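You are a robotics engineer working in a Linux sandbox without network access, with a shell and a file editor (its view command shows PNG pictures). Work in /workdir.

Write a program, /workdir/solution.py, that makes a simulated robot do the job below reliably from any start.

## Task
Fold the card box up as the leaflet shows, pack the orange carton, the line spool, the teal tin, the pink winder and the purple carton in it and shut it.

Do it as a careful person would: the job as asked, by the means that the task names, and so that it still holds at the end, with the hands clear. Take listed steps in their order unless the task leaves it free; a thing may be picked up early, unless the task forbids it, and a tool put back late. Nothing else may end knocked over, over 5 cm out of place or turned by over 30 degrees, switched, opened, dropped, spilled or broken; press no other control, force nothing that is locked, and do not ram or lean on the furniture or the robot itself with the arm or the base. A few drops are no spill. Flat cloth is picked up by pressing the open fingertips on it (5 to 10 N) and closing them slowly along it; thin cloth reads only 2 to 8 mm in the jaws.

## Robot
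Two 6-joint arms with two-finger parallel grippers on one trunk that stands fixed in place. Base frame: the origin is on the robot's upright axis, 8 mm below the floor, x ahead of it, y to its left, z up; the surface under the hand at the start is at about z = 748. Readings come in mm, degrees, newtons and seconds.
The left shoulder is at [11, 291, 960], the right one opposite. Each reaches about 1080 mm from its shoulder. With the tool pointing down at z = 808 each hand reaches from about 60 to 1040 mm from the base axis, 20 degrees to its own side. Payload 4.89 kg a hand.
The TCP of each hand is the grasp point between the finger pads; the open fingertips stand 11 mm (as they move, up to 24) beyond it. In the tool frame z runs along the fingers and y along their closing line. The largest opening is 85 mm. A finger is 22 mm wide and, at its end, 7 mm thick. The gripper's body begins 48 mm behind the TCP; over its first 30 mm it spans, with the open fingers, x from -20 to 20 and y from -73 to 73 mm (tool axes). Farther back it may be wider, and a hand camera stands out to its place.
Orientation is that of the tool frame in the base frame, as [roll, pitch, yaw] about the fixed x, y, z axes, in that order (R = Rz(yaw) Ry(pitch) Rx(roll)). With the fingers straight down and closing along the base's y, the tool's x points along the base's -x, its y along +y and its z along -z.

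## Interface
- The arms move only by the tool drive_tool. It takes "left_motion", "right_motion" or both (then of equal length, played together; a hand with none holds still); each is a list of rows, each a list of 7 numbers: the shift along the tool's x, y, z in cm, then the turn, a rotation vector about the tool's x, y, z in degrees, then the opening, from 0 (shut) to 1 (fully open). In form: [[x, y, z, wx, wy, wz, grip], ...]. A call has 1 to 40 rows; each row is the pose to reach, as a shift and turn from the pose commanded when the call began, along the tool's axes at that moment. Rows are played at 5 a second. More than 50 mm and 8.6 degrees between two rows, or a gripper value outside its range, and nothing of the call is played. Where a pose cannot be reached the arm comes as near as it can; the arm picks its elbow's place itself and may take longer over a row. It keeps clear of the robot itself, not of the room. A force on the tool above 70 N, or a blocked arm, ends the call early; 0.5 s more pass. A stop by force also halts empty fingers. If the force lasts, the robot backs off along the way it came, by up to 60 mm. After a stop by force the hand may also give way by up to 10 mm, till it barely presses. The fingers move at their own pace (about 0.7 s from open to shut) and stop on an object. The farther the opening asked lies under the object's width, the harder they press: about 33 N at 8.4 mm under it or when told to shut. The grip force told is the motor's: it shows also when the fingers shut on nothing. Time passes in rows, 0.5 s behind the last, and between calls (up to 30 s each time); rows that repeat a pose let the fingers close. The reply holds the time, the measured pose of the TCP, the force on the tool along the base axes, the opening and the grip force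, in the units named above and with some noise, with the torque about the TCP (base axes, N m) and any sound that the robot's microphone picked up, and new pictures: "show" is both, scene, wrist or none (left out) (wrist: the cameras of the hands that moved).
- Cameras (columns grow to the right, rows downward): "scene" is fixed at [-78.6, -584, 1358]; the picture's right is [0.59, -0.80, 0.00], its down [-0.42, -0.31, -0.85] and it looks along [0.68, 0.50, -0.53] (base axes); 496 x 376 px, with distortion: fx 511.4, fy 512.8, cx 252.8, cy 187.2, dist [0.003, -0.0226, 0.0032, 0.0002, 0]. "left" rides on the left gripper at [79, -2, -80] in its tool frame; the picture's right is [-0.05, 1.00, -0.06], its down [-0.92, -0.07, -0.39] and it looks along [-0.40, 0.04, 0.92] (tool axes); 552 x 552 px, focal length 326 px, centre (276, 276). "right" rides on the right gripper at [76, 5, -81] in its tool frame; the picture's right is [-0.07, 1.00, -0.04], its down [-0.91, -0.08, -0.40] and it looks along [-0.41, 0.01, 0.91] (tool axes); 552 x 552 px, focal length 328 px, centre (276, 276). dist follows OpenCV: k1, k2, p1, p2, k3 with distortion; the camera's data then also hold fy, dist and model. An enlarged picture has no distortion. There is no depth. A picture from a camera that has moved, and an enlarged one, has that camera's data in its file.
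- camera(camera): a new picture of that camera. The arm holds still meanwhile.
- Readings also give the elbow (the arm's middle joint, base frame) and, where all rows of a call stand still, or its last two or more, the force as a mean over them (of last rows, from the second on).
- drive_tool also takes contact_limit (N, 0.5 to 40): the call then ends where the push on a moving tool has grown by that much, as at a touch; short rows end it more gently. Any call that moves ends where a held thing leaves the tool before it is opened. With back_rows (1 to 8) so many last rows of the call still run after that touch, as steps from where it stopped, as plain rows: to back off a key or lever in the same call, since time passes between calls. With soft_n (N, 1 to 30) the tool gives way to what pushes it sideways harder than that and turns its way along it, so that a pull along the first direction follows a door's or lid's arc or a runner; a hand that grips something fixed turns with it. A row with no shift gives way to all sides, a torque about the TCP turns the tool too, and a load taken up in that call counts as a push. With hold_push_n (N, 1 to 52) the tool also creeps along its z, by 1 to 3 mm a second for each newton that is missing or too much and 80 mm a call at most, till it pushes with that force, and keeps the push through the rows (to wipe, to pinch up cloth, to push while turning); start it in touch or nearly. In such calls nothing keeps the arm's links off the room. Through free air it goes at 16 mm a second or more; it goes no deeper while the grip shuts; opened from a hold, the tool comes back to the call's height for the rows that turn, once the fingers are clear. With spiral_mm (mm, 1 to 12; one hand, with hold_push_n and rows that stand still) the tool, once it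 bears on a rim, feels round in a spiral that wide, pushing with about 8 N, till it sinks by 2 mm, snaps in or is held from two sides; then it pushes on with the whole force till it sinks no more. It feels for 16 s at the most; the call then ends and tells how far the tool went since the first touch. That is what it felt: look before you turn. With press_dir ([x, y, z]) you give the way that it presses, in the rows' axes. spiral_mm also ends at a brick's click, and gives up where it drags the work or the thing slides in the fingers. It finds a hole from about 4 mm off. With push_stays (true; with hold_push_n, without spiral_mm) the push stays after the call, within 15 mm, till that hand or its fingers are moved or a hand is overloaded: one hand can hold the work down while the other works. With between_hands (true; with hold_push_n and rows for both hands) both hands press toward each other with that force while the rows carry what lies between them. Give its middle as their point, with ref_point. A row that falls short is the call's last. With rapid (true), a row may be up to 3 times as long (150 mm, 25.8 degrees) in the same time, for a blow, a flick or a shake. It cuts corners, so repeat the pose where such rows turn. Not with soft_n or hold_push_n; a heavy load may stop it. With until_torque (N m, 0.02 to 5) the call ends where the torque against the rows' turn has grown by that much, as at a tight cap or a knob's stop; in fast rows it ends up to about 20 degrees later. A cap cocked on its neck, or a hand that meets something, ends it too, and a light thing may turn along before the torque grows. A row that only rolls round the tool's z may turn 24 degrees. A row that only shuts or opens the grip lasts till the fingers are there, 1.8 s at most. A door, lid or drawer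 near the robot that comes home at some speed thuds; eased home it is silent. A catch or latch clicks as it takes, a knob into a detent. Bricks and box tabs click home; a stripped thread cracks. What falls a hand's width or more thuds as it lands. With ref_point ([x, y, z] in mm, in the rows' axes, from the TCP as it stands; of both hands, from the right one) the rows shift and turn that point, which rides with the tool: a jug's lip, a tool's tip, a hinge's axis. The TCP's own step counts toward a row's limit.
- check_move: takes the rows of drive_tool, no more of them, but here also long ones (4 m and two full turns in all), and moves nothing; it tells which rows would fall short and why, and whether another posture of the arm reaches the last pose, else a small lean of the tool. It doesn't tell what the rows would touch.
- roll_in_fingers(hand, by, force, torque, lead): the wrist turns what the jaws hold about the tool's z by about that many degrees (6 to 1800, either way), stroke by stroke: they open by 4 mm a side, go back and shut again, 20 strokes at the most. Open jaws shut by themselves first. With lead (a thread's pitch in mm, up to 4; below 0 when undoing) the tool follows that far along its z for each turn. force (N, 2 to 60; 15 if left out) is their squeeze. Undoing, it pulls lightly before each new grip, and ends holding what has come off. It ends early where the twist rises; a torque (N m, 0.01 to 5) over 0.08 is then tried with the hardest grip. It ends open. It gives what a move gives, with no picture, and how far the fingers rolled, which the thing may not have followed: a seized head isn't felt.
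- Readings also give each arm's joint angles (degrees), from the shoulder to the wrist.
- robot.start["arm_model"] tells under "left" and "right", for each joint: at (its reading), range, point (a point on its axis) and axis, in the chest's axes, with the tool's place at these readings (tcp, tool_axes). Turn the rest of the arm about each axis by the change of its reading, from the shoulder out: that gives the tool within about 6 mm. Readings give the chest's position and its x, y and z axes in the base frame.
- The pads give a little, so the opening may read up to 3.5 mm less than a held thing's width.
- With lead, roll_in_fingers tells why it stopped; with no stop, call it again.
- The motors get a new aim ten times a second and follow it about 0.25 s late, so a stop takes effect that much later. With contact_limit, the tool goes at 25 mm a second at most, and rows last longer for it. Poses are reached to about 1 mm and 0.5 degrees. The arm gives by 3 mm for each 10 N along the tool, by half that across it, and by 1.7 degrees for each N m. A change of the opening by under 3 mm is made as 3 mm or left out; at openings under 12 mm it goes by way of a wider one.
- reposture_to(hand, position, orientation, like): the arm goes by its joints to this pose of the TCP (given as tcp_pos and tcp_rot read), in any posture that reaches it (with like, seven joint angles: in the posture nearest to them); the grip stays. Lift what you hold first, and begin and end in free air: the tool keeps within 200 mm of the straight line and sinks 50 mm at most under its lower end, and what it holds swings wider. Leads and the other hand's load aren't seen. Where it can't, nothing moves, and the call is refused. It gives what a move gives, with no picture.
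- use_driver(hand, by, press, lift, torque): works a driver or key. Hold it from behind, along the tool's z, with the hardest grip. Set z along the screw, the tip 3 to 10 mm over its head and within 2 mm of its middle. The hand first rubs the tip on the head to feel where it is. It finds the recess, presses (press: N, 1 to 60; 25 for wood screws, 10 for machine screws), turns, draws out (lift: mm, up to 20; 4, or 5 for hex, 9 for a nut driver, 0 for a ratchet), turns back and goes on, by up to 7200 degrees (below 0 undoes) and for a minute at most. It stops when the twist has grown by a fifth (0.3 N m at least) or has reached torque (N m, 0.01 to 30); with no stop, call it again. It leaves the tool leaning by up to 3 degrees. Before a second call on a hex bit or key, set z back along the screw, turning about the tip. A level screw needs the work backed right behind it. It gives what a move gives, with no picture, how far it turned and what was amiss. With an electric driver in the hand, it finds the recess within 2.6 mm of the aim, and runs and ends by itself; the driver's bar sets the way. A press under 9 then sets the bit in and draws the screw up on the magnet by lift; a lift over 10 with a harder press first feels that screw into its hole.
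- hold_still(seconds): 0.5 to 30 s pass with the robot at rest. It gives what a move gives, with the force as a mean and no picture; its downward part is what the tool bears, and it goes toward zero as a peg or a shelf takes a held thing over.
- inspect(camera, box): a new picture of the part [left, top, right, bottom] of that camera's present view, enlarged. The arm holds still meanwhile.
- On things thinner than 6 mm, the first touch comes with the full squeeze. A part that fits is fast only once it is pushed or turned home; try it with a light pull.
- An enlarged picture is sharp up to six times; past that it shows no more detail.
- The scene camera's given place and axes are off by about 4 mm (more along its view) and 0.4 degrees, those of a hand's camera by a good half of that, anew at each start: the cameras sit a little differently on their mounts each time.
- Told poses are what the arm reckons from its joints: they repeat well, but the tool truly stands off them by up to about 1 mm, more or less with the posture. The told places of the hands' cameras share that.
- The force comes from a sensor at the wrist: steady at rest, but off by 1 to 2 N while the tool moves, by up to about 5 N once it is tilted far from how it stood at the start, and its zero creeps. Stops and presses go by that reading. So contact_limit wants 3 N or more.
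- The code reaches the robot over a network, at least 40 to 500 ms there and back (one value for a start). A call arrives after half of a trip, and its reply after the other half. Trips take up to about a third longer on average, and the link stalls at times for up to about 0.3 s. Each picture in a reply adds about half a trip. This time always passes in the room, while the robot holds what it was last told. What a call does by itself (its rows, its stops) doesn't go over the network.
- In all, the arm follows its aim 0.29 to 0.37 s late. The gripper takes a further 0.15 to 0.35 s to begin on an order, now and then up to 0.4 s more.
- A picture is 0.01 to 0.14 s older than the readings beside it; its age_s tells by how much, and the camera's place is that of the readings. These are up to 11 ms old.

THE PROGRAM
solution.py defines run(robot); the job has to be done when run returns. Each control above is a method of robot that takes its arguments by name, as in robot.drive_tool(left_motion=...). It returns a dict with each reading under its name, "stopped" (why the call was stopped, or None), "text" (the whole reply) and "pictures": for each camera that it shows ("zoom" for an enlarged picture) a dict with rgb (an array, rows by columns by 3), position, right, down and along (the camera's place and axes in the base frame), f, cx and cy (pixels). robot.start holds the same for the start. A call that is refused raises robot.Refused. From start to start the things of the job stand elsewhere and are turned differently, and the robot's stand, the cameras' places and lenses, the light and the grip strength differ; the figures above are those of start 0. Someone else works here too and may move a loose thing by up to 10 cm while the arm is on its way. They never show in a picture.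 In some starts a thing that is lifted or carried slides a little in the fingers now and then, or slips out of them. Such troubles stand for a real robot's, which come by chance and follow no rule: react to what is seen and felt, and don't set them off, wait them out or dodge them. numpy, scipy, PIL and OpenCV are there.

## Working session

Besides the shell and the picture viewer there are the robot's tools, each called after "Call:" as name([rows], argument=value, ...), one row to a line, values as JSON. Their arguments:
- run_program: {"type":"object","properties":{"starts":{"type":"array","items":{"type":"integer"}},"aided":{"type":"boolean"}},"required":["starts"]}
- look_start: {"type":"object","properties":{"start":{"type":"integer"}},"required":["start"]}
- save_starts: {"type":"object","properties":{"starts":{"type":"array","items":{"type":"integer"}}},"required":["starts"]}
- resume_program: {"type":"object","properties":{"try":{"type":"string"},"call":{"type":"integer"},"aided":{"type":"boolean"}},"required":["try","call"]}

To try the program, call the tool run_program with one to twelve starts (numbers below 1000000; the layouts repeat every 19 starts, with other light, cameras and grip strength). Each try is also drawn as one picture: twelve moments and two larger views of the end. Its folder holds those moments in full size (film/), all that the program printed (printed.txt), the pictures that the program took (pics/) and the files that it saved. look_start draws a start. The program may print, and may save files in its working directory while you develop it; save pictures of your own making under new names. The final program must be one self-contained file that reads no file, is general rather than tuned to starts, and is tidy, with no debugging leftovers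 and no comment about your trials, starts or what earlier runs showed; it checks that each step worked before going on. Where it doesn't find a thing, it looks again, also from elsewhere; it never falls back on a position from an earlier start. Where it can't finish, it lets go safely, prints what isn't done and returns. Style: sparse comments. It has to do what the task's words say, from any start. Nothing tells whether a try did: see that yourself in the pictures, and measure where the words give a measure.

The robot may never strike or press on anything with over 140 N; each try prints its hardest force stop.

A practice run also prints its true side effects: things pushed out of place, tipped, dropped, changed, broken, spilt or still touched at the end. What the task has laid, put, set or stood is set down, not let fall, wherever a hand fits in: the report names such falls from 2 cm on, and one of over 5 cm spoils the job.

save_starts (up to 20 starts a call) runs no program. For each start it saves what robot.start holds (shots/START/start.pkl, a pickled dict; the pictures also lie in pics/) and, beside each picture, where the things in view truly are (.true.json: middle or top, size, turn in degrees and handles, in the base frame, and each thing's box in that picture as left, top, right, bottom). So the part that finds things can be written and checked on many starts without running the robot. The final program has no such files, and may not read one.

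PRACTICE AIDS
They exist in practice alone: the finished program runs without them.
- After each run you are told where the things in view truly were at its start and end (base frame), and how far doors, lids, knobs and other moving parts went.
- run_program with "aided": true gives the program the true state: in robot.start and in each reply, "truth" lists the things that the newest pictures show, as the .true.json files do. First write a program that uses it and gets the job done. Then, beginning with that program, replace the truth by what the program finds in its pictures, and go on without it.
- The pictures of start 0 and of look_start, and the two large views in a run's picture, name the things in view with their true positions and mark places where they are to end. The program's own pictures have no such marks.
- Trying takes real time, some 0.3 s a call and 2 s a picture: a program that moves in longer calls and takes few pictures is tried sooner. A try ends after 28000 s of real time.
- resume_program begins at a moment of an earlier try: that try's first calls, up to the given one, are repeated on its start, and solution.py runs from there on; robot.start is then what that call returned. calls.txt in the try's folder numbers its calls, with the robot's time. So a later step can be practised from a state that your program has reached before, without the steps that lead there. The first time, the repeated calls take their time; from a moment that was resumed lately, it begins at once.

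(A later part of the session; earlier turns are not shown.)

```bash
cd /workdir && sed -n 1,420p job.py
```

```text
class Bench(Arms):
    """Keeps track of the box and the things on the table, and moves them about."""

    def __init__(self, robot):
        super().__init__(robot)
        self.box, self.folds, self.things = None, {}, {}
        self.centre = vec(620, np.mean([self.pose(h)[0][1] for h in HANDS]), self.table)
        self.middle, self.sweep = BLANK_MIDDLE, 228
        self.spots = self.room = None
        self.sight = None, None
        self.tries = 0

    def rest(self, *hands):
        goals = {h: tip(self.centre + vec(-40, 280 * SIGN[h], 170), tool(110 * SIGN[h])) for h in hands}
        goals = {h: goal for h, goal in goals.items() if norm(goal[0] - self.cmd[h][0]) > 20}
        if goals:
            self.travel(goals)

    def overview(self, ahead, aside, height, camera):
        """Look with both hands, one on either side of the working place."""
        views = self.look({h: tip(self.centre + vec(ahead, aside * s, height), tool(camera * s), 85)
                           for h, s in SIGN.items()})
        self.note(views)
        return views

    def look_down(self, h, point, height):
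        """Look with one hand from straight above a point."""
        self.rest(OTHER[h])
        axes = [tool(camera * SIGN[h], -15) for camera in np.roll((130, 170, 210, 250, 90), -self.tries)]
        poses = [(point + height * Z - R @ vec(78, 0, -80), R, 85) for R in axes]
        return self.look({h: min(poses, key=lambda pose: max(stretch(h, pose), 790))})[0]

    def inside(self, thing):
        return "inner" in self.folds and all(abs(self.box.local(thing.foot)[:2]) < (90, 57))

    def note(self, views):
        """Remember where these views show things, on the table or on the box's floor."""
        seen = {name: thing for name, thing in find_things(views, self.table).items() if not self.inside(thing)}
        if "back" in self.folds:
            seen.update({name: thing for name, thing in find_things(views, self.table + CARD).items()
                         if self.inside(thing)})
        self.things.update(seen)
        return seen

    def find_blank(self):
        """Find the blank, feel the table's height, and learn from the blank how the cameras sit."""
        self.centre[1] += (0, 120, -240, 120)[self.tries % 4]
        for _ in range(3):
            views = self.overview(0, 170, 390, 90)
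            self.box, _ = refine(views, search(views, self.centre, {}, range(0, 360, 6)), {})
            before, self.centre = self.centre, self.box.point(BLANK_MIDDLE)
            if norm(self.centre - before) < 120:
                break
        pairs = [views] + [self.overview(*how) for how in ((0, 310, 390, 90), (40, 120, 250, 40), (-60, 120, 250, 180))]
        expect(max(likeness([v], *refine([v], self.box, {})) for v in pairs[-1]) > 0.25, "the blank is not to be seen")
        heights = {h: self.feel_floor(h) + self.offset[h][2] for h in HANDS}
        self.headroom = 90
        self.table = self.centre[2] = self.box.o[2] = np.mean(list(heights.values()))
        for h, views in zip(HANDS, zip(*pairs)):
            self.offset[h][2] = heights[h] - self.table
            self.box, _ = refine(views, self.box, {}, calibrate=True)
            expect(likeness(views, self.box, {}) > 0.75, "the views of the blank disagree")
            self.mount[h] = views[0].mount
        self.sync(HANDS)
        views = sum(pairs, [])
        self.note(views)
        self.spots, self.room = table_map(views, self.box, self.things.values())
        near, far = np.sort([norm((self.spots - BASES[h])[..., :2], axis=2) for h in HANDS], axis=0)
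        merit = (np.minimum(self.room, 215) - 0.1 * norm(self.spots - self.centre, axis=2)
                 - 0.3 * np.maximum(far - 820, 0) - 0.3 * np.maximum(540 - near, 0))
        self.centre = self.spots.reshape(-1, 3)[merit.argmax()].copy()

    def feel_floor(self, h):
        R = tool(120 * SIGN[h])
        self.rest(OTHER[h])
        self.travel({h: tip(self.box.point([0, 10, 40]), R)})
        expect(self.move(h, tip(self.box.point([0, 10, -35]), R), step=2, contact_limit=5), "no table was felt")
        return self.fingertip(h)[2] - CARD

    def fit_box(self, view, frame):
        """Take over the box's place from a view, if the view bears it out."""
        lid_down = not self.folds.get("back")
        flat = [name for name, (R, _) in placements(frame, self.folds).items() if R[2, 2] > 0.99]
        frame, folds = refine([view], frame, self.folds, *((flat, ()) if lid_down else (PANELS, ("back",))))
        found = likeness([view], frame, folds, LID if lid_down else PANELS) > (0.6 if lid_down else 0.4)
        if found:
            self.box, self.folds = frame, folds
        return found

    def locate(self, h):
        """Look at the box where it should be, and look for it if it is not there."""
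        if self.sight[0] is self.last:
            return self.sight[1]
        frame = self.box
        for _ in range(2):
            view = self.look_down(h, frame.point([0, 30, 0]), 310)
            if self.fit_box(view, frame):
                self.note([view])
                self.sight = self.last, view
                return view
            frame = search(self.overview(0, 170, 390, 90), self.box.point(BLANK_MIDDLE), self.folds, range(0, 360, 6))
        raise Missed("the box is not to be seen")

    def pinch(self, h, point, R):
        """Take a wall of the box by its faces, coming along the fingers."""
        self.travel({h: self.box.tip(point - 45 * R[:, 2], R, 30)})
        self.lower(h, self.box.tip(point, R, 30))
        self.move(h, self.box.tip(point, R), wait=4)
        expect(0.8 < self.width(h) < 6, "the wall is not in the fingers")

    def let_go(self, h):
        p, R, _ = self.cmd[h]
        self.move(h, (p, R, 30), wait=3)
        self.move(h, (p - 45 * R[:, 2], R, 30), step=20)

    def turn_box(self, h, yaw):
        """Slide the box by a side wall to the working place, turned to this bearing; give a view of it there."""
        for _ in range(6):
            view = self.locate(h)
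            if self.clear_space():
                continue
            start, turn = self.box.point(self.middle), wrap(yaw - self.box.yaw)
            if abs(turn) < 10 and norm(start - self.centre) < 25:
                return view
            frames = [Frame(start + (self.centre - start) * t - rz(self.box.yaw + turn * t) @ self.middle,
                            self.box.yaw + turn * t) for t in np.linspace(0, 1, int(abs(turn) / 7) + 2)]
            ways = []
            for h, s, camera in product(HANDS, (1, -1), (90, -90)):
                grip = vec(91.5 * s, 15, 27), tool(camera)
                poses = [frame.tip(grip[0] + 1.5 * Z, grip[1]) for frame in frames]
                count = ([reaches(h, pose) for pose in poses] + [False]).index(False)
                if self.folds.get(("side", s)) and count > 1:
                    ways.append((count - max(stretch(h, p) for p in poses[:count]) / 1000, h, grip, poses[:count]))
            expect(ways, "no hand reaches the box's wall")
            _, h, grip, poses = max(ways, key=lambda way: way[0])
            self.rest(OTHER[h])
            self.pinch(h, *grip)
            self.move(h, *poses, step=15)
            self.things = {name: thing for name, thing in self.things.items() if not self.inside(thing)}
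            self.box = frames[len(poses) - 1]
            self.let_go(h)
        raise Missed("the box does not come into place")

    def lane(self, points):
        """The nearest points on the way from the box's middle to the working place."""
        start = self.box.point(self.middle)
        way = self.centre - start
        return start + np.clip((points - start) @ way / (way @ way + 1), 0, 1)[..., None] * way

    def clear_space(self):
        """Set aside the things that lie where the box has to turn; tell whether there were any."""
        names = [name for name, thing in self.things.items()
                 if not self.inside(thing) and thing.gap(self.lane(thing.foot)) < self.sweep]
        for name in names:
            self.attempt(self.set_aside, name)
        return bool(names)

    def set_aside(self, name):
        thing, grip = self.approach(name)
        span = norm((self.spots - BASES[grip.hand])[..., :2], axis=2)
        lacks = [self.sweep + thing.radius + 8 - norm(self.spots - self.lane(self.spots), axis=2),
                 max(thing.radius + 25, 65) - self.room, 380 - span, span - 840,
                 *(thing.radius + 32 - other.gap(self.spots) for other in self.others(thing))]
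        cost = norm(self.spots - thing.foot, axis=2) + 30 * np.maximum(lacks, 0).sum(0)
        spot = self.spots.reshape(-1, 3)[cost.argmin()]
        self.grasp(thing, grip)
        self.carry(grip, *self.detour(thing.foot, spot), spot)
        self.set_down(grip, spot)
        self.things[name] = Thing(name, spot, thing.yaw, thing.scale)

    def others(self, thing):
        return [other for other in self.things.values() if other.name != thing.name]

    def detour(self, start, end):
        """Points that lead a carried thing around the raised lid."""
        a, b = self.box.local([start, end])
        if not self.folds.get("back") or max(a[1], b[1]) < 60:
            return []
        x = np.copysign(max(abs(a[0]), 180), a[0])
        return self.box.point([(x, min(a[1], 260), 0), (x, min(b[1], 260), 0)])

    def plan_grip(self, thing):
        """The grip that leaves the fingers most room; it leans only where no upright hand reaches."""
        first = thing.yaw + 90 * (thing.name == PURPLE)
        cameras = range(0, 360, 15) if thing.round else (first, first + 180)
        best = -np.inf, None
        for h, camera, play, lean in product(HANDS, cameras, (10, 7, 4), (0, 10, 20, 30)):
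            toward = np.cross(Z, BASES[h] - thing.foot)
            R, half = rot(toward / norm(toward), lean) @ tool(camera), thing.across / 2 + play
            grip = Grip(h, R, 2 * half, max(GRIP_HEIGHT, 2 + abs(R[2, :2]) @ (11, half + 7)))
            if reaches(h, tip(thing.foot + grip.height * Z, R, grip.opening)):
                fingers = Frame(thing.foot, camera).point(
                    [(x, s * (half + y), 0) for x, y, s in product((-11, 0, 11), (0, 7, 14), (1, -1))])
                walls = abs((abs(self.box.local(fingers)[:, :2]) - (91.5, 57)).max(1)) - 3
                room = min([4, walls.min()] + [other.gap(fingers).min() for other in self.others(thing)])
                strain = (abs(wrap(camera - 150 * SIGN[h])) + SIGN[h] * (self.centre - thing.foot)[1]) / 60
                best = max(best, (3 * room + play / 2 - strain - lean - grip.height, grip), key=lambda way: way[0])
        expect(best[1], f"no hand reaches the {thing.name}")
        return best[1]

    def approach(self, name):
        """Bring a hand over a thing and look at it from there; look around if it is gone."""
        stands = [(0, 170, 390, 90), (0, 330, 330, 90), (-90, 230, 300, 170), (40, 230, 300, 45), (0, 480, 330, 100)]
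        for _ in range(12):
            if name not in self.things:
                expect(stands, f"the {name} is not to be seen")
                self.overview(*stands.pop(0))
                continue
            thing = self.things.pop(name)
            h, R, _, _ = self.plan_grip(thing)
            self.rest(OTHER[h])
            R = R @ rz(np.sign(split(R)[2] - 180) * (0, 0, 50, 25, 75, 100)[5 - len(stands)])
            self.note(self.look({h: tip(thing.foot + 75 * Z, R, 85)}))
            if name in self.things and norm(self.things[name].foot - thing.foot) < 40:
                grip = self.plan_grip(self.things[name])
                if grip.hand == h:
                    return self.things[name], grip
        raise Missed(f"the {name} is not to be seen")

    def grasp(self, thing, grip):
        """Close on a thing no harder than it takes, and lift it."""
        h, R, opening, height = grip
        self.move(h, tip(thing.foot + 65 * Z, R, opening), tip(thing.foot + 45 * Z, R, opening), step=20)
        self.lower(h, tip(thing.foot + height * Z, R, opening))
        for squeeze in (3, 7, 11):
            self.move(h, tip(thing.foot + height * Z, R, thing.across - squeeze), wait=3)
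            if self.last[h + "_finger_force"] > 14:
                break
        self.carry(grip, thing.foot)

    def carry(self, grip, *spots, **options):
        h, R, _, height = grip
        self.move(h, *[tip([x, y, self.table + CARRY_HEIGHT + height], R, self.cmd[h][2]) for x, y, _ in spots],
                  step=25, wait=1, **options)
        expect(self.last[h + "_finger_force"] > 6, "nothing is in the fingers")
        self.sync([h])

    def set_down(self, grip, foot):
        h, R, _, height = grip
        self.move(h, tip(foot + (height + 38) * Z, R, self.cmd[h][2]), step=12)
        self.move(h, tip(foot + (height - 3) * Z, R, self.cmd[h][2]), step=3, contact_limit=5)
        self.move(h, tip(self.fingertip(h), R, self.width(h) + 6), wait=3)
        self.move(h, tip(foot + 60 * Z, R, self.cmd[h][2]), step=12)

    def retreat(self):
        """Let go of whatever is held or pressed, and raise the hands."""
        for h, _ in product(sorted(HANDS, key=lambda h: self.force(h)[2]), range(3)):
            p, R = self.pose(h)
            if self.fingertip(h)[2] < self.table + 120:
                try:
                    self.sync([h])
                    self.move(h, (p, R, self.width(h) + 8), wait=3)
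                    self.move(h, (vec(*p[:2], self.table + 170), R, self.cmd[h][2]), step=12)
                except Missed:
                    continue

    def attempt(self, step, *args):
        for self.tries in range(4):
            try:
                return step(*args)
            except (Missed, self.robot.Refused) as trouble:
                complaint, self.sight = str(trouble), (None, None)
                self.retreat()
        raise Missed(complaint)


class Crease:
    """A panel that lies on the table: a point on its crease, the bearing away from that, and its depth."""

    def __init__(self, box, point, bearing, depth):
        self.box, self.point, self.bearing, self.depth = box, vec(*point, 0), bearing, depth
        self.out = vec(cos(bearing), sin(bearing), 0)

    def at(self, r, z, lean=0):
        """The pose with the shut fingertips' leading edge r outside the crease and z over the table."""
        R = tool(self.bearing, lean)
        return self.box.tip(self.point + r * self.out + z * Z + 11 * R[:, 0], R)

    def rub(self, angle, push, drag):
        """Press on the panel's cut edge and drag it upward, by aiming as far past it as the arm gives."""
        drag *= min(1, angle / 15)
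        return self.at(self.depth * cos(angle) - 0.4 * (push * cos(angle) + drag * sin(angle)),
                       self.depth * sin(angle) + 0.33 * (drag * cos(angle) - push * sin(angle)), 0.13 * push)

    def face(self, angle, r, lean):
        """Bear on the panel's outer face."""
        return self.at(r * cos(angle) + 1.5 * sin(angle), 1.5 + r * sin(angle) - 1.5 * cos(angle), lean)

    def scoop(self, angle, r, lean, under):
        """Let the panel's edge rest on the side of the leaning fingers."""
        return self.at(r * cos(angle) - under * sin(lean), max(r * sin(angle) - under * cos(lean), 22 * sin(lean)), lean)


class Job(Bench):
    """The leaflet's steps. Card springs back by about half, so free folds are made far past square."""

    def hold(self, h, spot, camera, lean=20, width=30):
        """Press the card on the table with parted fingertips."""
        R, z = tool(camera, lean), CARD + 11 * sin(lean)
        self.travel({h: self.box.tip([*spot, 50], R, width)})
        self.lower(h, self.box.tip([*spot, z + 7], R, width))
        self.move(h, self.box.tip([*spot, z - 19.5], R, width), step=5)
        expect(self.force(h)[2] > 20, "the card is not held down")

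    def prise(self, h, panel, angle, push, drag):
        """Start a fold by lifting the panel's edge off the table."""
        d = panel.depth
        self.travel({h: panel.at(d + 8, 50)})
        self.move(h, panel.at(d + 8, 6), step=20)
        self.move(h, panel.at(d + 7, 0), panel.at(d + 3, 0), panel.rub(0, push, drag), step=3)
        if self.force(h) @ panel.box.R @ panel.out > 8:
            panel.point += panel.out * ((panel.box.local(self.fingertip(h)) - panel.point) @ panel.out - 11 - d)
        self.move(h, *[panel.rub(a, push, drag) for a in range(0, angle + 1, 5)], step=4)
        self.move(h, panel.at(d + 8, d * sin(angle) + 4), step=12)

    def overfold(self, h, panel, angle, seconds, lean, push=19):
        d = panel.depth
        self.prise(h, panel, 60, push, push / 4.5)
        self.move(h, panel.at(d + 8, 20, 15), panel.at(d + 4, 7, 15),
                  *[panel.face(a, 0.73 * d, np.interp(a, (120, 165), (15, lean))) for a in np.linspace(15, angle, 19)],
                  step=8)
        self.pause(seconds)
        self.move(h, *[panel.face(a, 0.73 * d, lean) for a in np.linspace(angle, 0.42 * angle, 7)[1:]],
                  panel.at(28, 58), step=15)

    def hands_at(self, s):
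        """The hand that folds a side; the other one holds the floor down."""
        h = LEFT if s * sin(self.box.yaw) > 0 else RIGHT
        sign = -SIGN[h]
        away = sign * np.clip(sign * wrap(self.box.yaw + 90 + 90 * s), 55, 150)
        self.rest(h)
        self.hold(OTHER[h], (-35 * s, 0), away - self.box.yaw)
        return h

    def square_up(self, h):
        return self.turn_box(h, 90 * np.sign(sin(self.box.yaw)))

    def raise_side(self):
        raised = [s for s in (1, -1) if self.folds.get(("side", s))]
        if raised:
            self.square_up(RIGHT)
        else:
            self.locate(RIGHT)
            if self.clear_space():
                self.locate(RIGHT)
        s = -raised[0] if raised else 1 if cos(self.box.yaw) < 0 else -1
        h = self.hands_at(s)
        self.overfold(h, Crease(self.box, (91.5 * s, 0), 90 - 90 * s, 38), 167, 8, 15)
        self.release(OTHER[h])
        side, *_ = self.measure(h, {("side", s): 93, ("back ear", s): -38, ("front ear", s): -38})
        if side < 86:
            self.folds["side", s] = 0
            raise Missed("the side does not stay up")

    def turn_ears(self, s):
        self.square_up(RIGHT)
        h = self.hands_at(s)
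        R = tool(90 - 90 * s)
        for end in (1, -1):
            def bear(angle, z=6):
                along, normal = vec(-sin(angle), cos(angle), 0), vec(cos(angle), sin(angle), 0)
                half = max(abs(normal) @ (11, 6.5, 0), abs(normal) @ (7, 12.5, 0))
                return self.box.tip(vec(s, end, 1) * (vec(92.5, 56, z) + 31 * along + (half + 1.5) * normal), R)

            self.travel({h: bear(-62, 50)})
            self.move(h, bear(-62, 9), step=20)
            self.move(h, *[bear(a) for a in np.linspace(-48, 168, 16)], step=12, wait=12)
            self.move(h, *[bear(a) for a in np.linspace(153, 75, 6)], bear(75, 55), step=25)
        self.right_side(h, s)
        self.release(OTHER[h])
        angles = self.measure(h, {("side", s): 90, ("back ear", s): 90, ("front ear", s): 90})
        expect(min(angles) > 83, "an ear does not stay in")

    def right_side(self, h, s):
        side = Crease(self.box, (91.5 * s, 0), 90 - 90 * s, 38)
        self.move(h, side.at(25, 55), side.at(22, 26), step=40)
        self.move(h, side.at(0, 26), step=5)
        self.move(h, side.at(8, 26), side.at(16, 26), side.at(25, 60), step=20)

    def raise_front(self):
        self.turn_box(RIGHT, -10)
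        self.rest(RIGHT)
        self.hold(LEFT, (0, 20), 90, 30, 50)
        self.headroom = 130
        edge = Crease(self.box, (0, -98), -90, 42.5)
        self.prise(RIGHT, edge, 50, 16, 5)
        wall = Crease(self.box, (0, edge.point[1] + 39), -90, 81.5)
        self.move(RIGHT, wall.at(90, 20, 10), wall.at(86, 4.5, 10), step=12)
        self.move(RIGHT, *[wall.scoop(7 + 28 * t, 78 - 3 * t, 10 + 25 * t, 6 + 6 * t) for t in np.linspace(0, 1, 8)],
                  *[wall.face(a, 70, 35) for a in range(40, 101, 10)], step=7)
        self.move(RIGHT, *[wall.at(1.5 * cos(a) - 35 * sin(a), 40.5 + 35 * cos(a) + 1.5 * sin(a), 35 - a / 5)
                           for a in range(30, 81, 10)], step=7)
        self.move(RIGHT, wall.at(-10, 75, 25), wall.at(55, 80, 25), step=20)
        self.release(LEFT)
        self.folds.update(front=47, top=25)
        expect(likeness([self.locate(RIGHT)], self.box, {}, ["inner"]) < 0.4, "the front wall still lies flat")

    def roll_front(self):
        """The right hand bends the wall's top over and keeps it so, while the left one tucks the inner wall in."""
        self.turn_box(RIGHT, -10)
        wall = Crease(self.box, (0, -59.8), -90, 81.5)
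        self.travel({RIGHT: wall.at(75, 80, 33)})
        self.hold(LEFT, (0, 20), 90, 30, 50)

        def top(a, b):
            return wall.at(38.2 * cos(a) + 11 * cos(a + b) + 1.5 * sin(a + b),
                           1.5 + 38.2 * sin(a) + 11 * sin(a + b) - 1.5 * cos(a + b), 33)

        self.move(RIGHT, wall.at(55, 45, 33), *[top(a, 25) for a in range(40, 91, 10)], top(90, 40), top(90, 57), step=8)
        self.move(RIGHT, self.box.tip([0, -58.1, 29.5], tool(-90, 33)), step=3)
        expect(self.force(RIGHT)[2] > 12, "the front wall does not stand")
        self.release(LEFT, 45)
        inner = Crease(self.box, (0, -59.8), 90, 37)

        def tuck(a, r, deeper=0.0):
            return inner.at(6.3 + r * sin(a) + 1.5 * cos(a) - deeper * cos(20),
                            39 + max(a - 82, 0) / 10 - r * cos(a) + 1.5 * sin(a) + deeper * sin(20), 20)
```

```bash
cd /workdir && sed -n 420,620p job.py
```

```text
        self.move(LEFT, inner.at(60, 80, 20), inner.at(24, 80, 20), step=20, wait=2)
        self.move(LEFT, *[tuck(a, 36.8, 6 + (a - 70) / 12) for a in range(130, 69, -10)], step=6)
        self.move(LEFT, *[tuck(a, 31) for a in range(60, 29, -10)], step=5)
        for y in (8, -2, -8, -14):
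            self.move(LEFT, inner.at(y, 14.5, 20), step=2)
        self.move(LEFT, inner.at(-10, 7, 20), step=2)
        self.move(LEFT, inner.at(18, 12, 20), inner.at(40, 50, 20), step=5)
        self.rest(LEFT)
        crest = self.box.local(self.fingertip(RIGHT)) * Y + 2 * Y
        self.move(RIGHT, self.box.tip(crest + 60 * Z, tool(-90, 33)), self.box.tip(crest + 55 * Z, tool(-90)), step=15)
        self.move(RIGHT, self.box.tip(crest + 31 * Z, tool(-90)), step=4, wait=5)
        expect(self.force(RIGHT)[2] > 12 and self.fingertip(RIGHT)[2] < self.table + 43, "the front wall is not rolled")
        self.folds.update({"front": 90, "top": 90, "inner": 90, ("front ear", 1): 90, ("front ear", -1): 90})
        self.middle, self.sweep = vec(0, 80, 0), 183
        self.centre[0] -= np.clip(0.3 * (self.centre[0] - 650), -40, 40)

    def raise_back(self):
        """Crease the back wall by tipping the tray up over the lid, which is held flat."""
        self.turn_box(RIGHT, 45)
        self.rest(RIGHT)
        self.hold(LEFT, (35, 152), 0)

        def grip(s, angle):
            lean = angle - 6 if s > 0 else np.interp(angle, (0, 70, 97), (-30, 40, 52))
            return vec(0, 59, 1.5) + rot(X, -angle) @ vec(91.5 * s, -44, 11.5), tool(90, lean)

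        self.pinch(RIGHT, *grip(-1, 0))
        self.headroom = 170
        self.move(RIGHT, *[self.box.tip(*grip(-1, a)) for a in np.linspace(5, 97, 19)], wait=2)
        self.move(RIGHT, *[self.box.tip(*grip(-1, a)) for a in np.linspace(90, 45, 8)])
        self.let_go(RIGHT)
        self.overfold(RIGHT, Crease(self.box, (-87, 158), 180, 30), 168, 3, 0)
        self.hold(RIGHT, (-35, 152), 180)
        self.release(LEFT)
        self.overfold(LEFT, Crease(self.box, (87, 158), 0, 30), 168, 3, 0)
        self.overfold(LEFT, Crease(self.box, (30, 205.3), 90, 28.7), 130, 0.6, 15, 27)
        self.pinch(LEFT, *grip(1, 36))
        self.release(RIGHT)
        self.rest(RIGHT)
        self.move(LEFT, *[self.box.tip(*grip(1, a)) for a in np.linspace(30, 0, 7)])
        self.let_go(LEFT)
        *wings, flap = self.measure(LEFT, {("wing", 1): 94, ("wing", -1): 94, "flap": 66}, back=36)

    def measure(self, h, meant, **others):
        """Look at the box and tell at what angles the panels stand that were meant to stand so."""
        self.folds.update({**meant, **others})
        view = self.locate(h)
        for name in meant:
            self.folds[name] = fold_angle(view, self.box, self.folds, name)
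        return [self.folds[name] for name in meant]

    def breadth(self, name):
        return self.things[name].width if name in self.things else SIZES[name][1]

    def span(self, name):
        """From where to where a packed thing reaches along the box."""
        expect(name in self.things, f"the {name} is not to be seen in the box")
        thing = self.things[name]
        turn = thing.yaw - self.box.yaw
        half = thing.radius if thing.round else (abs(thing.length * cos(turn)) + abs(thing.width * sin(turn))) / 2
        return self.box.local(thing.foot)[0] + vec(-half, half)

    def slot(self, thing):
        """Where a thing goes: the long carton along the back, the others in a row before it."""
        half = thing.width / 2
        if thing.name == ORANGE:
            return thing.length / 2 - 79, 48 - half
        if thing.name == SPOOL:
            return half - 73, -12
        if thing.name == TIN:
            return self.span(SPOOL)[1] + 19 + half, -12
        if thing.name == WINDER:
            return 73 - half, 2
        return (self.span(TIN)[1] + self.span(WINDER)[0]) / 2, -9

    def nudge(self, h, name, way, to):
        """Push a packed thing along the box with shut fingers, till its near edge is there."""
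        y, R = self.box.local(self.things[name].foot)[1], tool(-90)
        x = self.span(name)[int(way < 0)] - 16 * way
        self.rest(OTHER[h])
        self.travel({h: self.box.tip([x, y, 35], R)})
        self.lower(h, self.box.tip([x, y, 7], R))
        self.move(h, self.box.tip([to - 12.5 * way, y, 7], R), step=4)
        self.move(h, self.box.tip([to - 15 * way, y, 7], R), self.box.tip([to - 15 * way, y, 50], R), step=15)
        self.locate(h)

    def make_room(self, h):
        """Push the row's things apart to leave a gap for the last one."""
        row = self.breadth(SPOOL) + self.breadth(TIN)
        for _ in range(4):
            left, right = self.span(TIN)[1], self.span(WINDER)[0]
            lack = self.breadth(PURPLE) + 8 - (right - left)
            if lack < 3:
                return
            if left > row - 78:
                self.nudge(h, TIN, -1, max(left - lack, row - 81))
            else:
                self.nudge(h, WINDER, 1, min(right + lack, 83 - self.breadth(WINDER)))

    def pack(self, name):
        self.turn_box(LEFT, -90)
        if name == PURPLE:
            self.make_room(LEFT)
        thing, grip = self.approach(name)
        h = grip.hand
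        spot = self.box.point([*self.slot(thing), CARD])
        self.grasp(thing, grip)
        grip = grip._replace(R=self.box.R @ tool(90 + 90 * SIGN[h] if name in (ORANGE, PURPLE) else -90))
        self.carry(grip, *self.detour(thing.foot, spot), spot, show="wrist")
        below = self.fingertip(h) - grip.height * Z
        held = find_things([self.view(h)], below[2]).get(name)
        if held:
            spot -= grip.R[:, 0] * ((held.foot - below) @ grip.R[:, 0])
        self.set_down(grip, spot)
        del self.things[name]
        self.locate(h)
        expect(name in self.things and self.inside(self.things[name]), f"the {name} is not in the box")
        if name == TIN:
            row = sum(map(self.breadth, (SPOOL, TIN)))
            self.nudge(h, TIN, -1, row - np.clip(row + self.breadth(PURPLE) + self.breadth(WINDER) - 64, 72, 81))

    def shut(self):
        self.turn_box(LEFT, -10)
        front, back = tool(-90, 33), tool(90, 30)
        at = self.box.tip

        def push(wall, lid, r, under=0):
            a = wall + lid
            p = vec(0, 59 + 38 * cos(wall) + r * cos(a) + 1.5 * sin(a), 1.5 + 38 * sin(wall) + r * sin(a) - 1.5 * cos(a))
            return at(p + 11 * back[:, 0] + under * back[:, 2], back)

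        def guide(y, z):
            return Crease(self.box, (0, 0), -90, 0).at(1 - y, z, 10)

        def flap(lid, fold):
            a = 90 + lid + fold
            return guide(59 - 108.3 * sin(lid) + 16 * cos(a) + 1.5 * sin(a),
                         39.5 + 108.3 * cos(lid) + 16 * sin(a) - 1.5 * cos(a))

        self.rest(RIGHT)
        self.travel({LEFT: at([0, 225, 50], back)})
        self.travel({RIGHT: at([0, -61, 52], front)})
        self.move(RIGHT, at([0, -58.5, 32], front), step=4)
        expect(self.force(RIGHT)[2] > 10, "the front wall is not held")
        self.move(LEFT, *[push(a, 0, 108, 14) for a in range(25, 56, 10)], *[push(a, 0, 94) for a in range(60, 91, 10)],
                  step=15)
        self.move(LEFT, *[push(90, a, 94 - a / 2) for a in np.linspace(7, 55, 8)], step=10)
        self.move(LEFT, *[push(90, a, 70) for a in (40, 20, 0, -20)], push(50, 20, 12), step=20)
        self.move(LEFT, *[push(a, 25, 12) for a in range(55, 91, 7)], push(90, 42, 11), push(90, 58, 11), step=6)
        self.move(LEFT, at([0, 57.3, 30.5], back), step=3)
        expect(self.force(LEFT)[2] > 10, "the lid is not held")
        self.move(RIGHT, at([0, -66, 50], front), guide(-80, 70), guide(-65, 125), guide(-27, 125), step=20)
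        self.move(RIGHT, flap(52, 30), flap(56, 45), flap(59, 65), step=8)
        self.move(RIGHT, flap(62, 85), flap(66, 103), step=3)
        self.move(RIGHT, flap(75, 108), step=3)
        self.move(RIGHT, guide(-46, 36), step=3)
        self.move(LEFT, at([0, 60, 52], back), at([0, 30, 70], back), at([0, 0, 68], back), step=15)
        self.move(LEFT, at([0, 0, 54], back), step=3)
        self.move(RIGHT, guide(-50, 45), guide(-60, 46), guide(-80, 60), step=4)
        self.move(LEFT, at([0, -2, 44], back), step=2)
        self.rest(RIGHT)
        self.move(LEFT, at([0, -2, 70], back), at([0, -48, 70], back), step=15)
        self.move(LEFT, at([0, -50, 43], back), step=3)
        self.move(LEFT, at([0, -48, 70], back), step=15)
        self.folds.update(back=90, lid=90, flap=90)
        self.look({LEFT: at([0, 130, 130], tool(90, 15), 85)})
        self.look({LEFT: at([-150, 0, 110], tool(180, 25), 85)})
        self.locate(LEFT)
        self.rest(*HANDS)

    def steps(self):
        return [("find the blank", self.find_blank),
                ("raise the first side", self.raise_side),
                ("raise the second side", self.raise_side),
                ("turn two ears in", self.turn_ears, 1),
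                ("turn the other ears in", self.turn_ears, -1),
                ("raise the front wall", self.raise_front),
                ("roll the front wall", self.roll_front),
                ("raise the back wall", self.raise_back),
                *[(f"pack the {name}", self.pack, name) for name in SIZES],
                ("shut the lid", self.shut)]


def run(robot):
    job = Job(robot)
    steps = job.steps()
    for done, (_, *step) in enumerate(steps):
        try:
            job.attempt(*step)
        except Missed as trouble:
            print(f"Stopped: {trouble}. Not done: {', '.join(name for name, *_ in steps[done:])}.")
            return
    print("The box is folded, packed and shut.")
```

```bash
cd /workdir && cat see.py things.py
```

```text
class View:
    """A hand camera's picture. The mount is a small shift and turn of the camera in its own axes."""

    def __init__(self, picture, pose, mount=np.zeros(6), offset=np.zeros(3)):
        self.rgb, self.pose = picture["rgb"], pose
        self.grey = self.rgb.min(2).astype(np.float32)
        self.offset = offset
        self.told = vec(*picture["position"]), np.array([picture[k] for k in ("right", "down", "along")])
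        self.f, self.c = picture["f"], vec(picture["cx"], picture["cy"]) - 0.5
        self.seat(mount)

    def seat(self, mount):
        eye, axes = self.told
        self.mount = mount
        self.eye = eye - self.offset + mount[:3] @ axes
        self.axes = Rot.from_rotvec(mount[3:], degrees=True).as_matrix() @ axes

    def project(self, points):
        q = (points - self.eye) @ self.axes.T
        return self.c + self.f * q[..., :2] / np.maximum(q[..., 2:], 1.0)

    def ground(self, pixels, z):
        q = (np.asarray(pixels, float) - self.c) / self.f
        ray = np.concatenate([q, np.ones_like(q[..., :1])], -1) @ self.axes
        return self.eye + ray * (z - self.eye[2]) / np.minimum(ray[..., 2:], -0.05)

    def sees(self, points):
        """Which points are in the picture and not behind the open fingers."""
        p, R = self.pose
        eye, ray = (self.eye - p) @ R, (points - self.eye) @ R
        cross = eye + ray * (13 - eye[0]) / np.minimum(ray[..., :1], -1e-3)
        across, along = abs(cross[..., 1]), cross[..., 2]
        hidden = (along < 17) & ((across > 27) | (along < -35)) & (across < 66 - along / 2)
        uv = self.project(points)
        return ~hidden & (uv > 4).all(-1) & (uv < vec(*self.grey.shape[::-1]) - 5).all(-1)

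    def sample(self, image, points):
        return pick(image, self.project(points))


def pick(image, uv):
    uv = uv.astype(np.float32)
    return cv2.remap(image, uv[..., 0], uv[..., 1], cv2.INTER_LINEAR, borderMode=cv2.BORDER_REPLICATE)


def grid(centre, half_x, half_y, cell):
    gx, gy = np.mgrid[-half_x:half_x + 1:cell, -half_y:half_y + 1:cell]
    return centre + np.dstack([gx, gy, 0 * gx])


def blank_panels():
    """Each panel of the flat blank: parent, a point on its crease, the bearing away from that, outline.

    The origin is on the table under the floor's middle, with y toward the lid.
    """
    def both(*half):
        return list(half) + [(-x, y) for x, y in reversed(half)]

    panels = {
        "floor": ("table", (0, 59), -90, both((91.5, -59), (91.5, 59))),
        "front": ("floor", (0, -59), -90, both((93, -97.2), (93, -59))),
        "top": ("front", (0, -97.2), -90, both((89, -103.7), (89, -97.2))),
        "inner": ("top", (0, -103.7), -90, both((86, -140.5), (88.5, -103.7))),
        "back": ("table", (0, 59), 90, both((91, 59), (91, 97))),
        "lid": ("back", (0, 97), 90, both((87, 97), (87, 205.3))),
        "flap": ("lid", (0, 205.3), 90, both((82, 205.3), (70, 234))),
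    }
    for s in (1, -1):
        for name, parent, point, bearing, shape in (
                ("side", "floor", (91.5, 0), 0, [(91.5, -55.5), (129.5, -55.5), (129.5, 55.9), (91.5, 55.9)]),
                ("back ear", ("side", s), (0, 55.9), 90,
                 [(94.5, 55.9), (127.5, 55.9), (127.5, 80.5), (117.5, 100.5), (94.5, 100.5)]),
                ("front ear", ("side", s), (0, -55.5), -90,
                 [(94.5, -55.5), (127.5, -55.5), (127.5, -84.5), (117.5, -105), (94.5, -105)]),
                ("tab", "inner", (0, -140.5), -90, [(32, -140.5), (35, -143.5), (65.5, -143.5), (68.5, -140.5)]),
                ("wing", "lid", (87, 0), 0,
                 [(87, 102.3), (96, 105.3), (104, 113.2), (111, 123.5), (117, 135), (117, 186), (87, 198)])):
            panels[name, s] = (parent, (s * point[0], point[1]), 90 + s * (bearing - 90),
                               [(s * x, y) for x, y in shape])
    return panels


PANELS = blank_panels()
LID = ("back", "lid", "flap", ("wing", 1), ("wing", -1))
CUT_EDGES = {"side": ((129.5, -50), (129.5, 50)), "back ear": ((127.5, 64), (125.5, 90)),
             "front ear": ((127.5, -64), (125.5, -94)), "wing": ((117, 135), (117, 186)), "flap": ((-66, 234), (66, 234))}
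CARD = 3.0
BLANK_MIDDLE = vec(0, 46, 0)


def placements(frame, folds):
    """For each panel, the turn and shift that take the flat blank's points to the room."""
    placed = {"table": (frame.R, frame.o)}
    for name, (parent, point, bearing, _) in PANELS.items():
        R, o = placed[parent]
        if folds.get(name):
            Q, hinge = rot([sin(bearing), -cos(bearing), 0], folds[name]), vec(*point, CARD / 2)
            R, o = R @ Q, o + R @ (hinge - Q @ hinge)
        placed[name] = R, o
    return placed


def faces(view, frame, folds):
    """The corners of the face that each panel shows, on the blank and in the picture."""
    placed = placements(frame, folds)
    for name, (_, _, _, shape) in PANELS.items():
        R, o = placed[name]
        corners = np.c_[shape, np.full(len(shape), CARD * ((view.eye - o) @ R[:, 2] > CARD / 2))]
        yield name, corners, view.project(corners @ R.T + o)


def silhouette(view, frame, folds):
    mask = np.zeros(view.grey.shape, np.uint8)
    for _, _, uv in faces(view, frame, folds):
        cv2.fillPoly(mask, [np.int32(np.round(uv * 16))], 1, shift=4)
    return cv2.morphologyEx(mask, cv2.MORPH_CLOSE, np.ones((7, 7), np.uint8))


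def trace(view, frame, folds, span, only=PANELS):
    """Follow the box's expected outline: per panel its points, their normals and the edges seen near them."""
    mask, placed = silhouette(view, frame, folds), placements(frame, folds)
    steps = np.arange(-span - 2, span + 2.1, 0.25)
    found = {}
    for name, corners, uv in faces(view, frame, folds):
        if name not in only:
            continue
        points, normals = [], []
        for a, b, u, v in zip(corners, np.roll(corners, -1, 0), uv, np.roll(uv, -1, 0)):
            length = norm(b - a)
            n = vec(v[1] - u[1], u[0] - v[0]) / max(norm(v - u), 1e-6)
            for t in np.arange(3, length - 2, 3.0):
                points.append(a + (b - a) * t / length)
                normals.append(n * np.sign(n @ (u - uv.mean(0))))
        points, normals = np.array(points), np.array(normals)
        world = points @ placed[name][0].T + placed[name][1]
        at = view.project(world)
        beyond = pick(mask, at[:, None] + normals[:, None] * vec(2.5, 5)[:, None])
        use = view.sees(world) & ~beyond.any(1)
        if use.any():
            points, normals, at = points[use], normals[use], at[use]
            level = pick(view.grey, at[:, None] + normals[:, None] * steps[:, None])
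            drop = cv2.blur(level[:, :-8] - level[:, 8:], (5, 1))
            best, rows = drop.argmax(1), np.arange(len(at))
            clear = (drop[rows, best] > 0.16 * level[rows, best] + 4) & (abs(steps[best + 4]) <= span)
            found[name] = points, normals, at + normals * steps[best + 4, None], clear
    return found


def misfit(view, frame, folds, traced):
    placed = placements(frame, folds)
    return {name: np.where(clear, ((view.project(points @ placed[name][0].T + placed[name][1]) - edges)
                                   * normals).sum(1), 9.0)
            for name, (points, normals, edges, clear) in traced.items()}


def refine(views, frame, folds, only=PANELS, free=(), calibrate=False):
    """Fit the box's place and its free folds to its edges; with calibrate, also the mount of the camera."""
    def model(x):
        for view in views if calibrate else ():
            view.seat(x[-6:])
        bent = {name: folds[name] + change for name, change in zip(free, x[3:])}
        return Frame(frame.o + vec(x[0], x[1], 0), frame.yaw + x[2]), {**folds, **bent}

    def residuals(x):
        moved = model(x)
        off = np.concatenate([[]] + [r for v, t in zip(views, traced) for r in misfit(v, *moved, t).values()])
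        return np.r_[off / np.sqrt(1 + (off * 3 / span) ** 2), x / leeway]

    leeway = np.r_[[30] * (3 + len(free)), [1, 1, 1, 0.1, 0.1, 0.1] * calibrate]
    x = 0.0 * leeway
    for span in (12, 6, 3):
        traced = [trace(view, *model(x), span, only) for view in views]
        x = least_squares(residuals, x, max_nfev=12).x
    return model(x)


def likeness(views, frame, folds, only=PANELS):
    """The share of the expected outline that lies on edges in the pictures."""
    off = np.concatenate([[]] + [r for view in views
                                 for r in misfit(view, frame, folds, trace(view, frame, folds, 3, only)).values()])
    return np.exp(-(off / 1.8) ** 4).sum() / max(len(off), 15)


def fold_angle(view, frame, folds, name):
    """A raised panel's angle, told by its brown cut edge; 0 where none shows."""
    kind, s = name if isinstance(name, tuple) else (name, 1)
    parent, point, bearing, _ = PANELS[name]
    R, o = placements(frame, folds)[parent]
    edge = np.c_[np.linspace(*CUT_EDGES[kind], 40) * (s, 1) - point, np.zeros(40)]
    angles = np.arange(-70 if "ear" in kind else 25, 140)
    lines = np.array([edge @ rot([sin(bearing), -cos(bearing), 0], -a) + vec(*point, CARD / 2) for a in angles])
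    brown = np.float32(np.log(cv2.GaussianBlur(np.float32(view.rgb), (0, 0), 1) + 10) @ [1, 0, -1])
    merit = np.median(view.sample(brown - cv2.GaussianBlur(brown, (0, 0), 4), lines @ R.T + o), axis=1)
    return angles[merit.argmax()] if merit.max() > 0.055 else 0


def search(views, centre, folds, yaws):
    """The box's rough place, wherever it lies around a point on the table."""
    cell, half = 5, 240
    points = grid(centre, 300 + half, 300 + half, cell)
    window = grid(centre, half, half, cell)
    maps = []
    for view in views:
        level, seen = np.log(view.sample(view.grey, points) + 8), view.sees(points)
        maps.append(np.float32(seen * np.clip((level - np.median(level[seen]) - 0.4) * 5, -1, 1)))
    best = -np.inf, None
    for yaw in yaws:
        frame = Frame(centre - rz(yaw) @ BLANK_MIDDLE, yaw)
        score = 0
        for view, bright in zip(views, maps):
            shape = np.zeros(window.shape[:2], np.uint8)
            for _, _, uv in faces(view, frame, folds):
                corners = (view.ground(uv, centre[2]) - window[0, 0])[:, 1::-1] / cell
                cv2.fillPoly(shape, [np.int32(np.round(corners))], 1)
            ring = cv2.dilate(shape, np.ones((7, 7), np.uint8)) - shape
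            score = score + cv2.matchTemplate(bright, np.float32(shape / shape.sum() - ring / ring.sum()), cv2.TM_CCORR)
        i, j = np.unravel_index(score.argmax(), score.shape)
        if score[i, j] > best[0]:
            best = score[i, j], Frame(frame.o + points[i, j] - window[0, 0], yaw)
    return best[1]


SIZES = {"orange carton": (92, 26, 20), "line spool": (50, 50, 18), "teal tin": (42, 42, 20),
         "pink winder": (70, 20, 19), "purple carton": (46, 34, 20)}
ORANGE, SPOOL, TIN, WINDER, PURPLE = SIZES
HUES = {ORANGE: (20, 17), WINDER: (330, 23), PURPLE: (270, 33), TIN: (180, 35)}
LABELS = {ORANGE: (80.5, 18.2), SPOOL: (33.3, 33.3), TIN: (28.3, 28.3), PURPLE: (40.5, 23.8)}
GRIP_HEIGHT = 7
CARRY_HEIGHT = 47
Grip = namedtuple("Grip", "hand R opening height")


class Thing:
    """A thing to pack: the middle of its foot, the bearing of its length, its size against the usual one."""

    def __init__(self, name, foot, yaw, scale, doubt=0.0):
        self.name, self.foot, self.yaw, self.scale, self.doubt = name, foot, yaw, scale, doubt
        self.length, self.width = SIZES[name][0] * scale, SIZES[name][1] * scale
        self.round = name in (SPOOL, TIN)
        self.across = self.length if name == PURPLE else self.width
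        self.radius = self.width / 2 if self.round else np.hypot(self.length, self.width) / 2

    def gap(self, points):
        """The distance of points from the thing's outline."""
        q = abs(Frame(self.foot, self.yaw).local(points)[..., :2])
        if self.round:
            return norm(q, axis=-1) - self.radius
        return norm(np.maximum(q - vec(self.length, self.width) / 2, 0), axis=-1)


def has_hue(name, hue):
    return abs(wrap(hue - HUES[name][0])) < HUES[name][1]


def blobs(mask):
    contours, tree = cv2.findContours(np.uint8(mask), cv2.RETR_CCOMP, cv2.CHAIN_APPROX_SIMPLE)
    for k, contour in enumerate(contours):
        if tree[0, k, 3] < 0 and len(contour) > 3:
            hull = cv2.convexHull(contour)[:, 0]
            if 100 < cv2.contourArea(hull) < 40000:
                spread = hull[:, None] + 0.4 * np.array([(1, 0), (0, 1), (-1, 0), (0, -1)])
                yield cv2.convexHull(np.float32(spread.reshape(-1, 2)))[:, 0]


def rectangle(points):
    centre, (a, b), yaw = cv2.minAreaRect(np.float32(points[:, :2]))
    return centre, max(a, b), min(a, b), yaw + 90 * (b > a)


def by_colour(view, z):
    """Things told by their coloured outline."""
    hue, saturation, value = cv2.split(cv2.cvtColor(np.float32(view.rgb), cv2.COLOR_RGB2HSV))
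    for name, least in product((ORANGE, WINDER, PURPLE), (0.22, 0.35, 0.5)):
        length, width, height = SIZES[name]
        mask = has_hue(name, hue) & (saturation > least) & (saturation * value > 18)
        for hull in blobs(cv2.morphologyEx(np.uint8(mask), cv2.MORPH_CLOSE, np.ones((5, 5), np.uint8))):
            top, bottom = view.ground(hull, z + height), view.ground(hull, z)
            area, foot = cv2.intersectConvexConvex(np.float32(top[:, :2]), np.float32(bottom[:, :2]))
            if area > 0.5 * length * width and view.sees(top).all():
                centre, a, b, yaw = rectangle(foot[:, 0])
                doubt = norm([(a / length - 1) / 0.25, (b - width * a / length) / 7, (1 - area / (a * b)) / 0.3])
                yield Thing(name, vec(*centre, z), yaw, a / length, doubt)


def by_label(view, z):
    """Things told by their white label and the colour of the rim around it."""
    rgb = np.float32(view.rgb)
    turn = np.arange(0, 360, 10)
    circle = np.c_[cos(turn), sin(turn), 0 * turn]
    square = circle / abs(circle).max(1, keepdims=True)
    for level in range(60, 255, 8):
        for hull, (name, (length, width)) in product(blobs(view.grey > level), LABELS.items()):
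            edge = view.ground(hull, z + SIZES[name][2])
            centre, a, b, yaw = rectangle(edge)
            scale = (a + b) / (length + width)
            fill = cv2.contourArea(np.float32(edge[:, :2])) / (a * b) / (np.pi / 4 if length == width else 1)
            doubt = norm([(scale - 1) / 0.25, (b - width * scale) / 4, (fill - 1) / 0.17])
            if doubt > 1 or not view.sees(edge).all():
                continue
            sizes = np.array([vec(a, b, 0) / 4, vec(a, b, 0) / 2 - 2.2, vec(a, b, 0) / 2 + 2.2])
            rings = Frame([*centre, edge[0, 2]], yaw).point(sizes[:, None] * (circle if length == width else square))
            core, inside, around = view.sample(rgb, rings)
            label, rim = np.percentile(inside, 70, axis=0) + 1, np.median(around, axis=0) + 1
            contrast = label.min() - rim.min()
            hue, saturation, value = cv2.cvtColor(np.float32([[rim / label]]), cv2.COLOR_RGB2HSV)[0, 0]
            fits = saturation < 0.23 and value < 0.75 if name == SPOOL else saturation > 0.13 and has_hue(name, hue)
            even = label.min() > 0.88 * np.percentile(core.min(1), 70) and (around.min(1) < level).mean() > 0.9
            if fits and even and contrast > 0.15 * label.min():
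                yield Thing(name, vec(*centre, z), yaw, scale, np.hypot(doubt, (level - rim.min()) / contrast * 2 - 1))


def find_things(views, z):
    sightings = [(thing.doubt + norm(thing.foot - view.eye) / 300, thing)
                 for view in views for thing in (*by_colour(view, z), *by_label(view, z)) if thing.doubt < 1]
    found = {}
    for _, thing in sorted(sightings, key=lambda sighting: sighting[0]):
        if thing.name not in found and all(other.gap(thing.foot) > 0 for other in found.values()):
            found[thing.name] = thing
    return found


def table_map(views, box, things):
    """Points around the flat blank, and how far each lies from anything but bare table, the blank and the things."""
    points = grid(box.point(BLANK_MIDDLE), 520, 520, 5)
    around = abs(norm(points - box.point(BLANK_MIDDLE), axis=2) - 200) < 30
    votes, blank = 0, False
    for view in views:
        seen = view.sees(points)
        card = view.sample(silhouette(view, box, {}), points) * seen > 0
        if card.any() and (seen & around).any():
            green = view.sample(np.float32(np.log(cv2.blur(view.rgb, (5, 5)) + 4.0) @ [-0.5, 1, -0.5]), points)
            green -= np.median(green[card])
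            usual = np.median(green[seen & around])
            votes = votes + seen * np.where((green > max(0.035, usual / 2)) & (green < usual + 0.12), 1, -1)
            blank = blank | card
    free = (votes > 0) | (cv2.dilate(np.uint8(blank), np.ones((7, 7), np.uint8)) > 0)
    for thing in things:
        free |= thing.gap(points) < 22
    free = cv2.medianBlur(np.uint8(free), 5)
    count, patches, stats, _ = cv2.connectedComponentsWithStats(1 - free)
    free[stats[patches, cv2.CC_STAT_AREA] < 60] = 1
    return points, 5 * cv2.distanceTransform(np.pad(free, 1), cv2.DIST_L2, 5)[1:-1, 1:-1]
```

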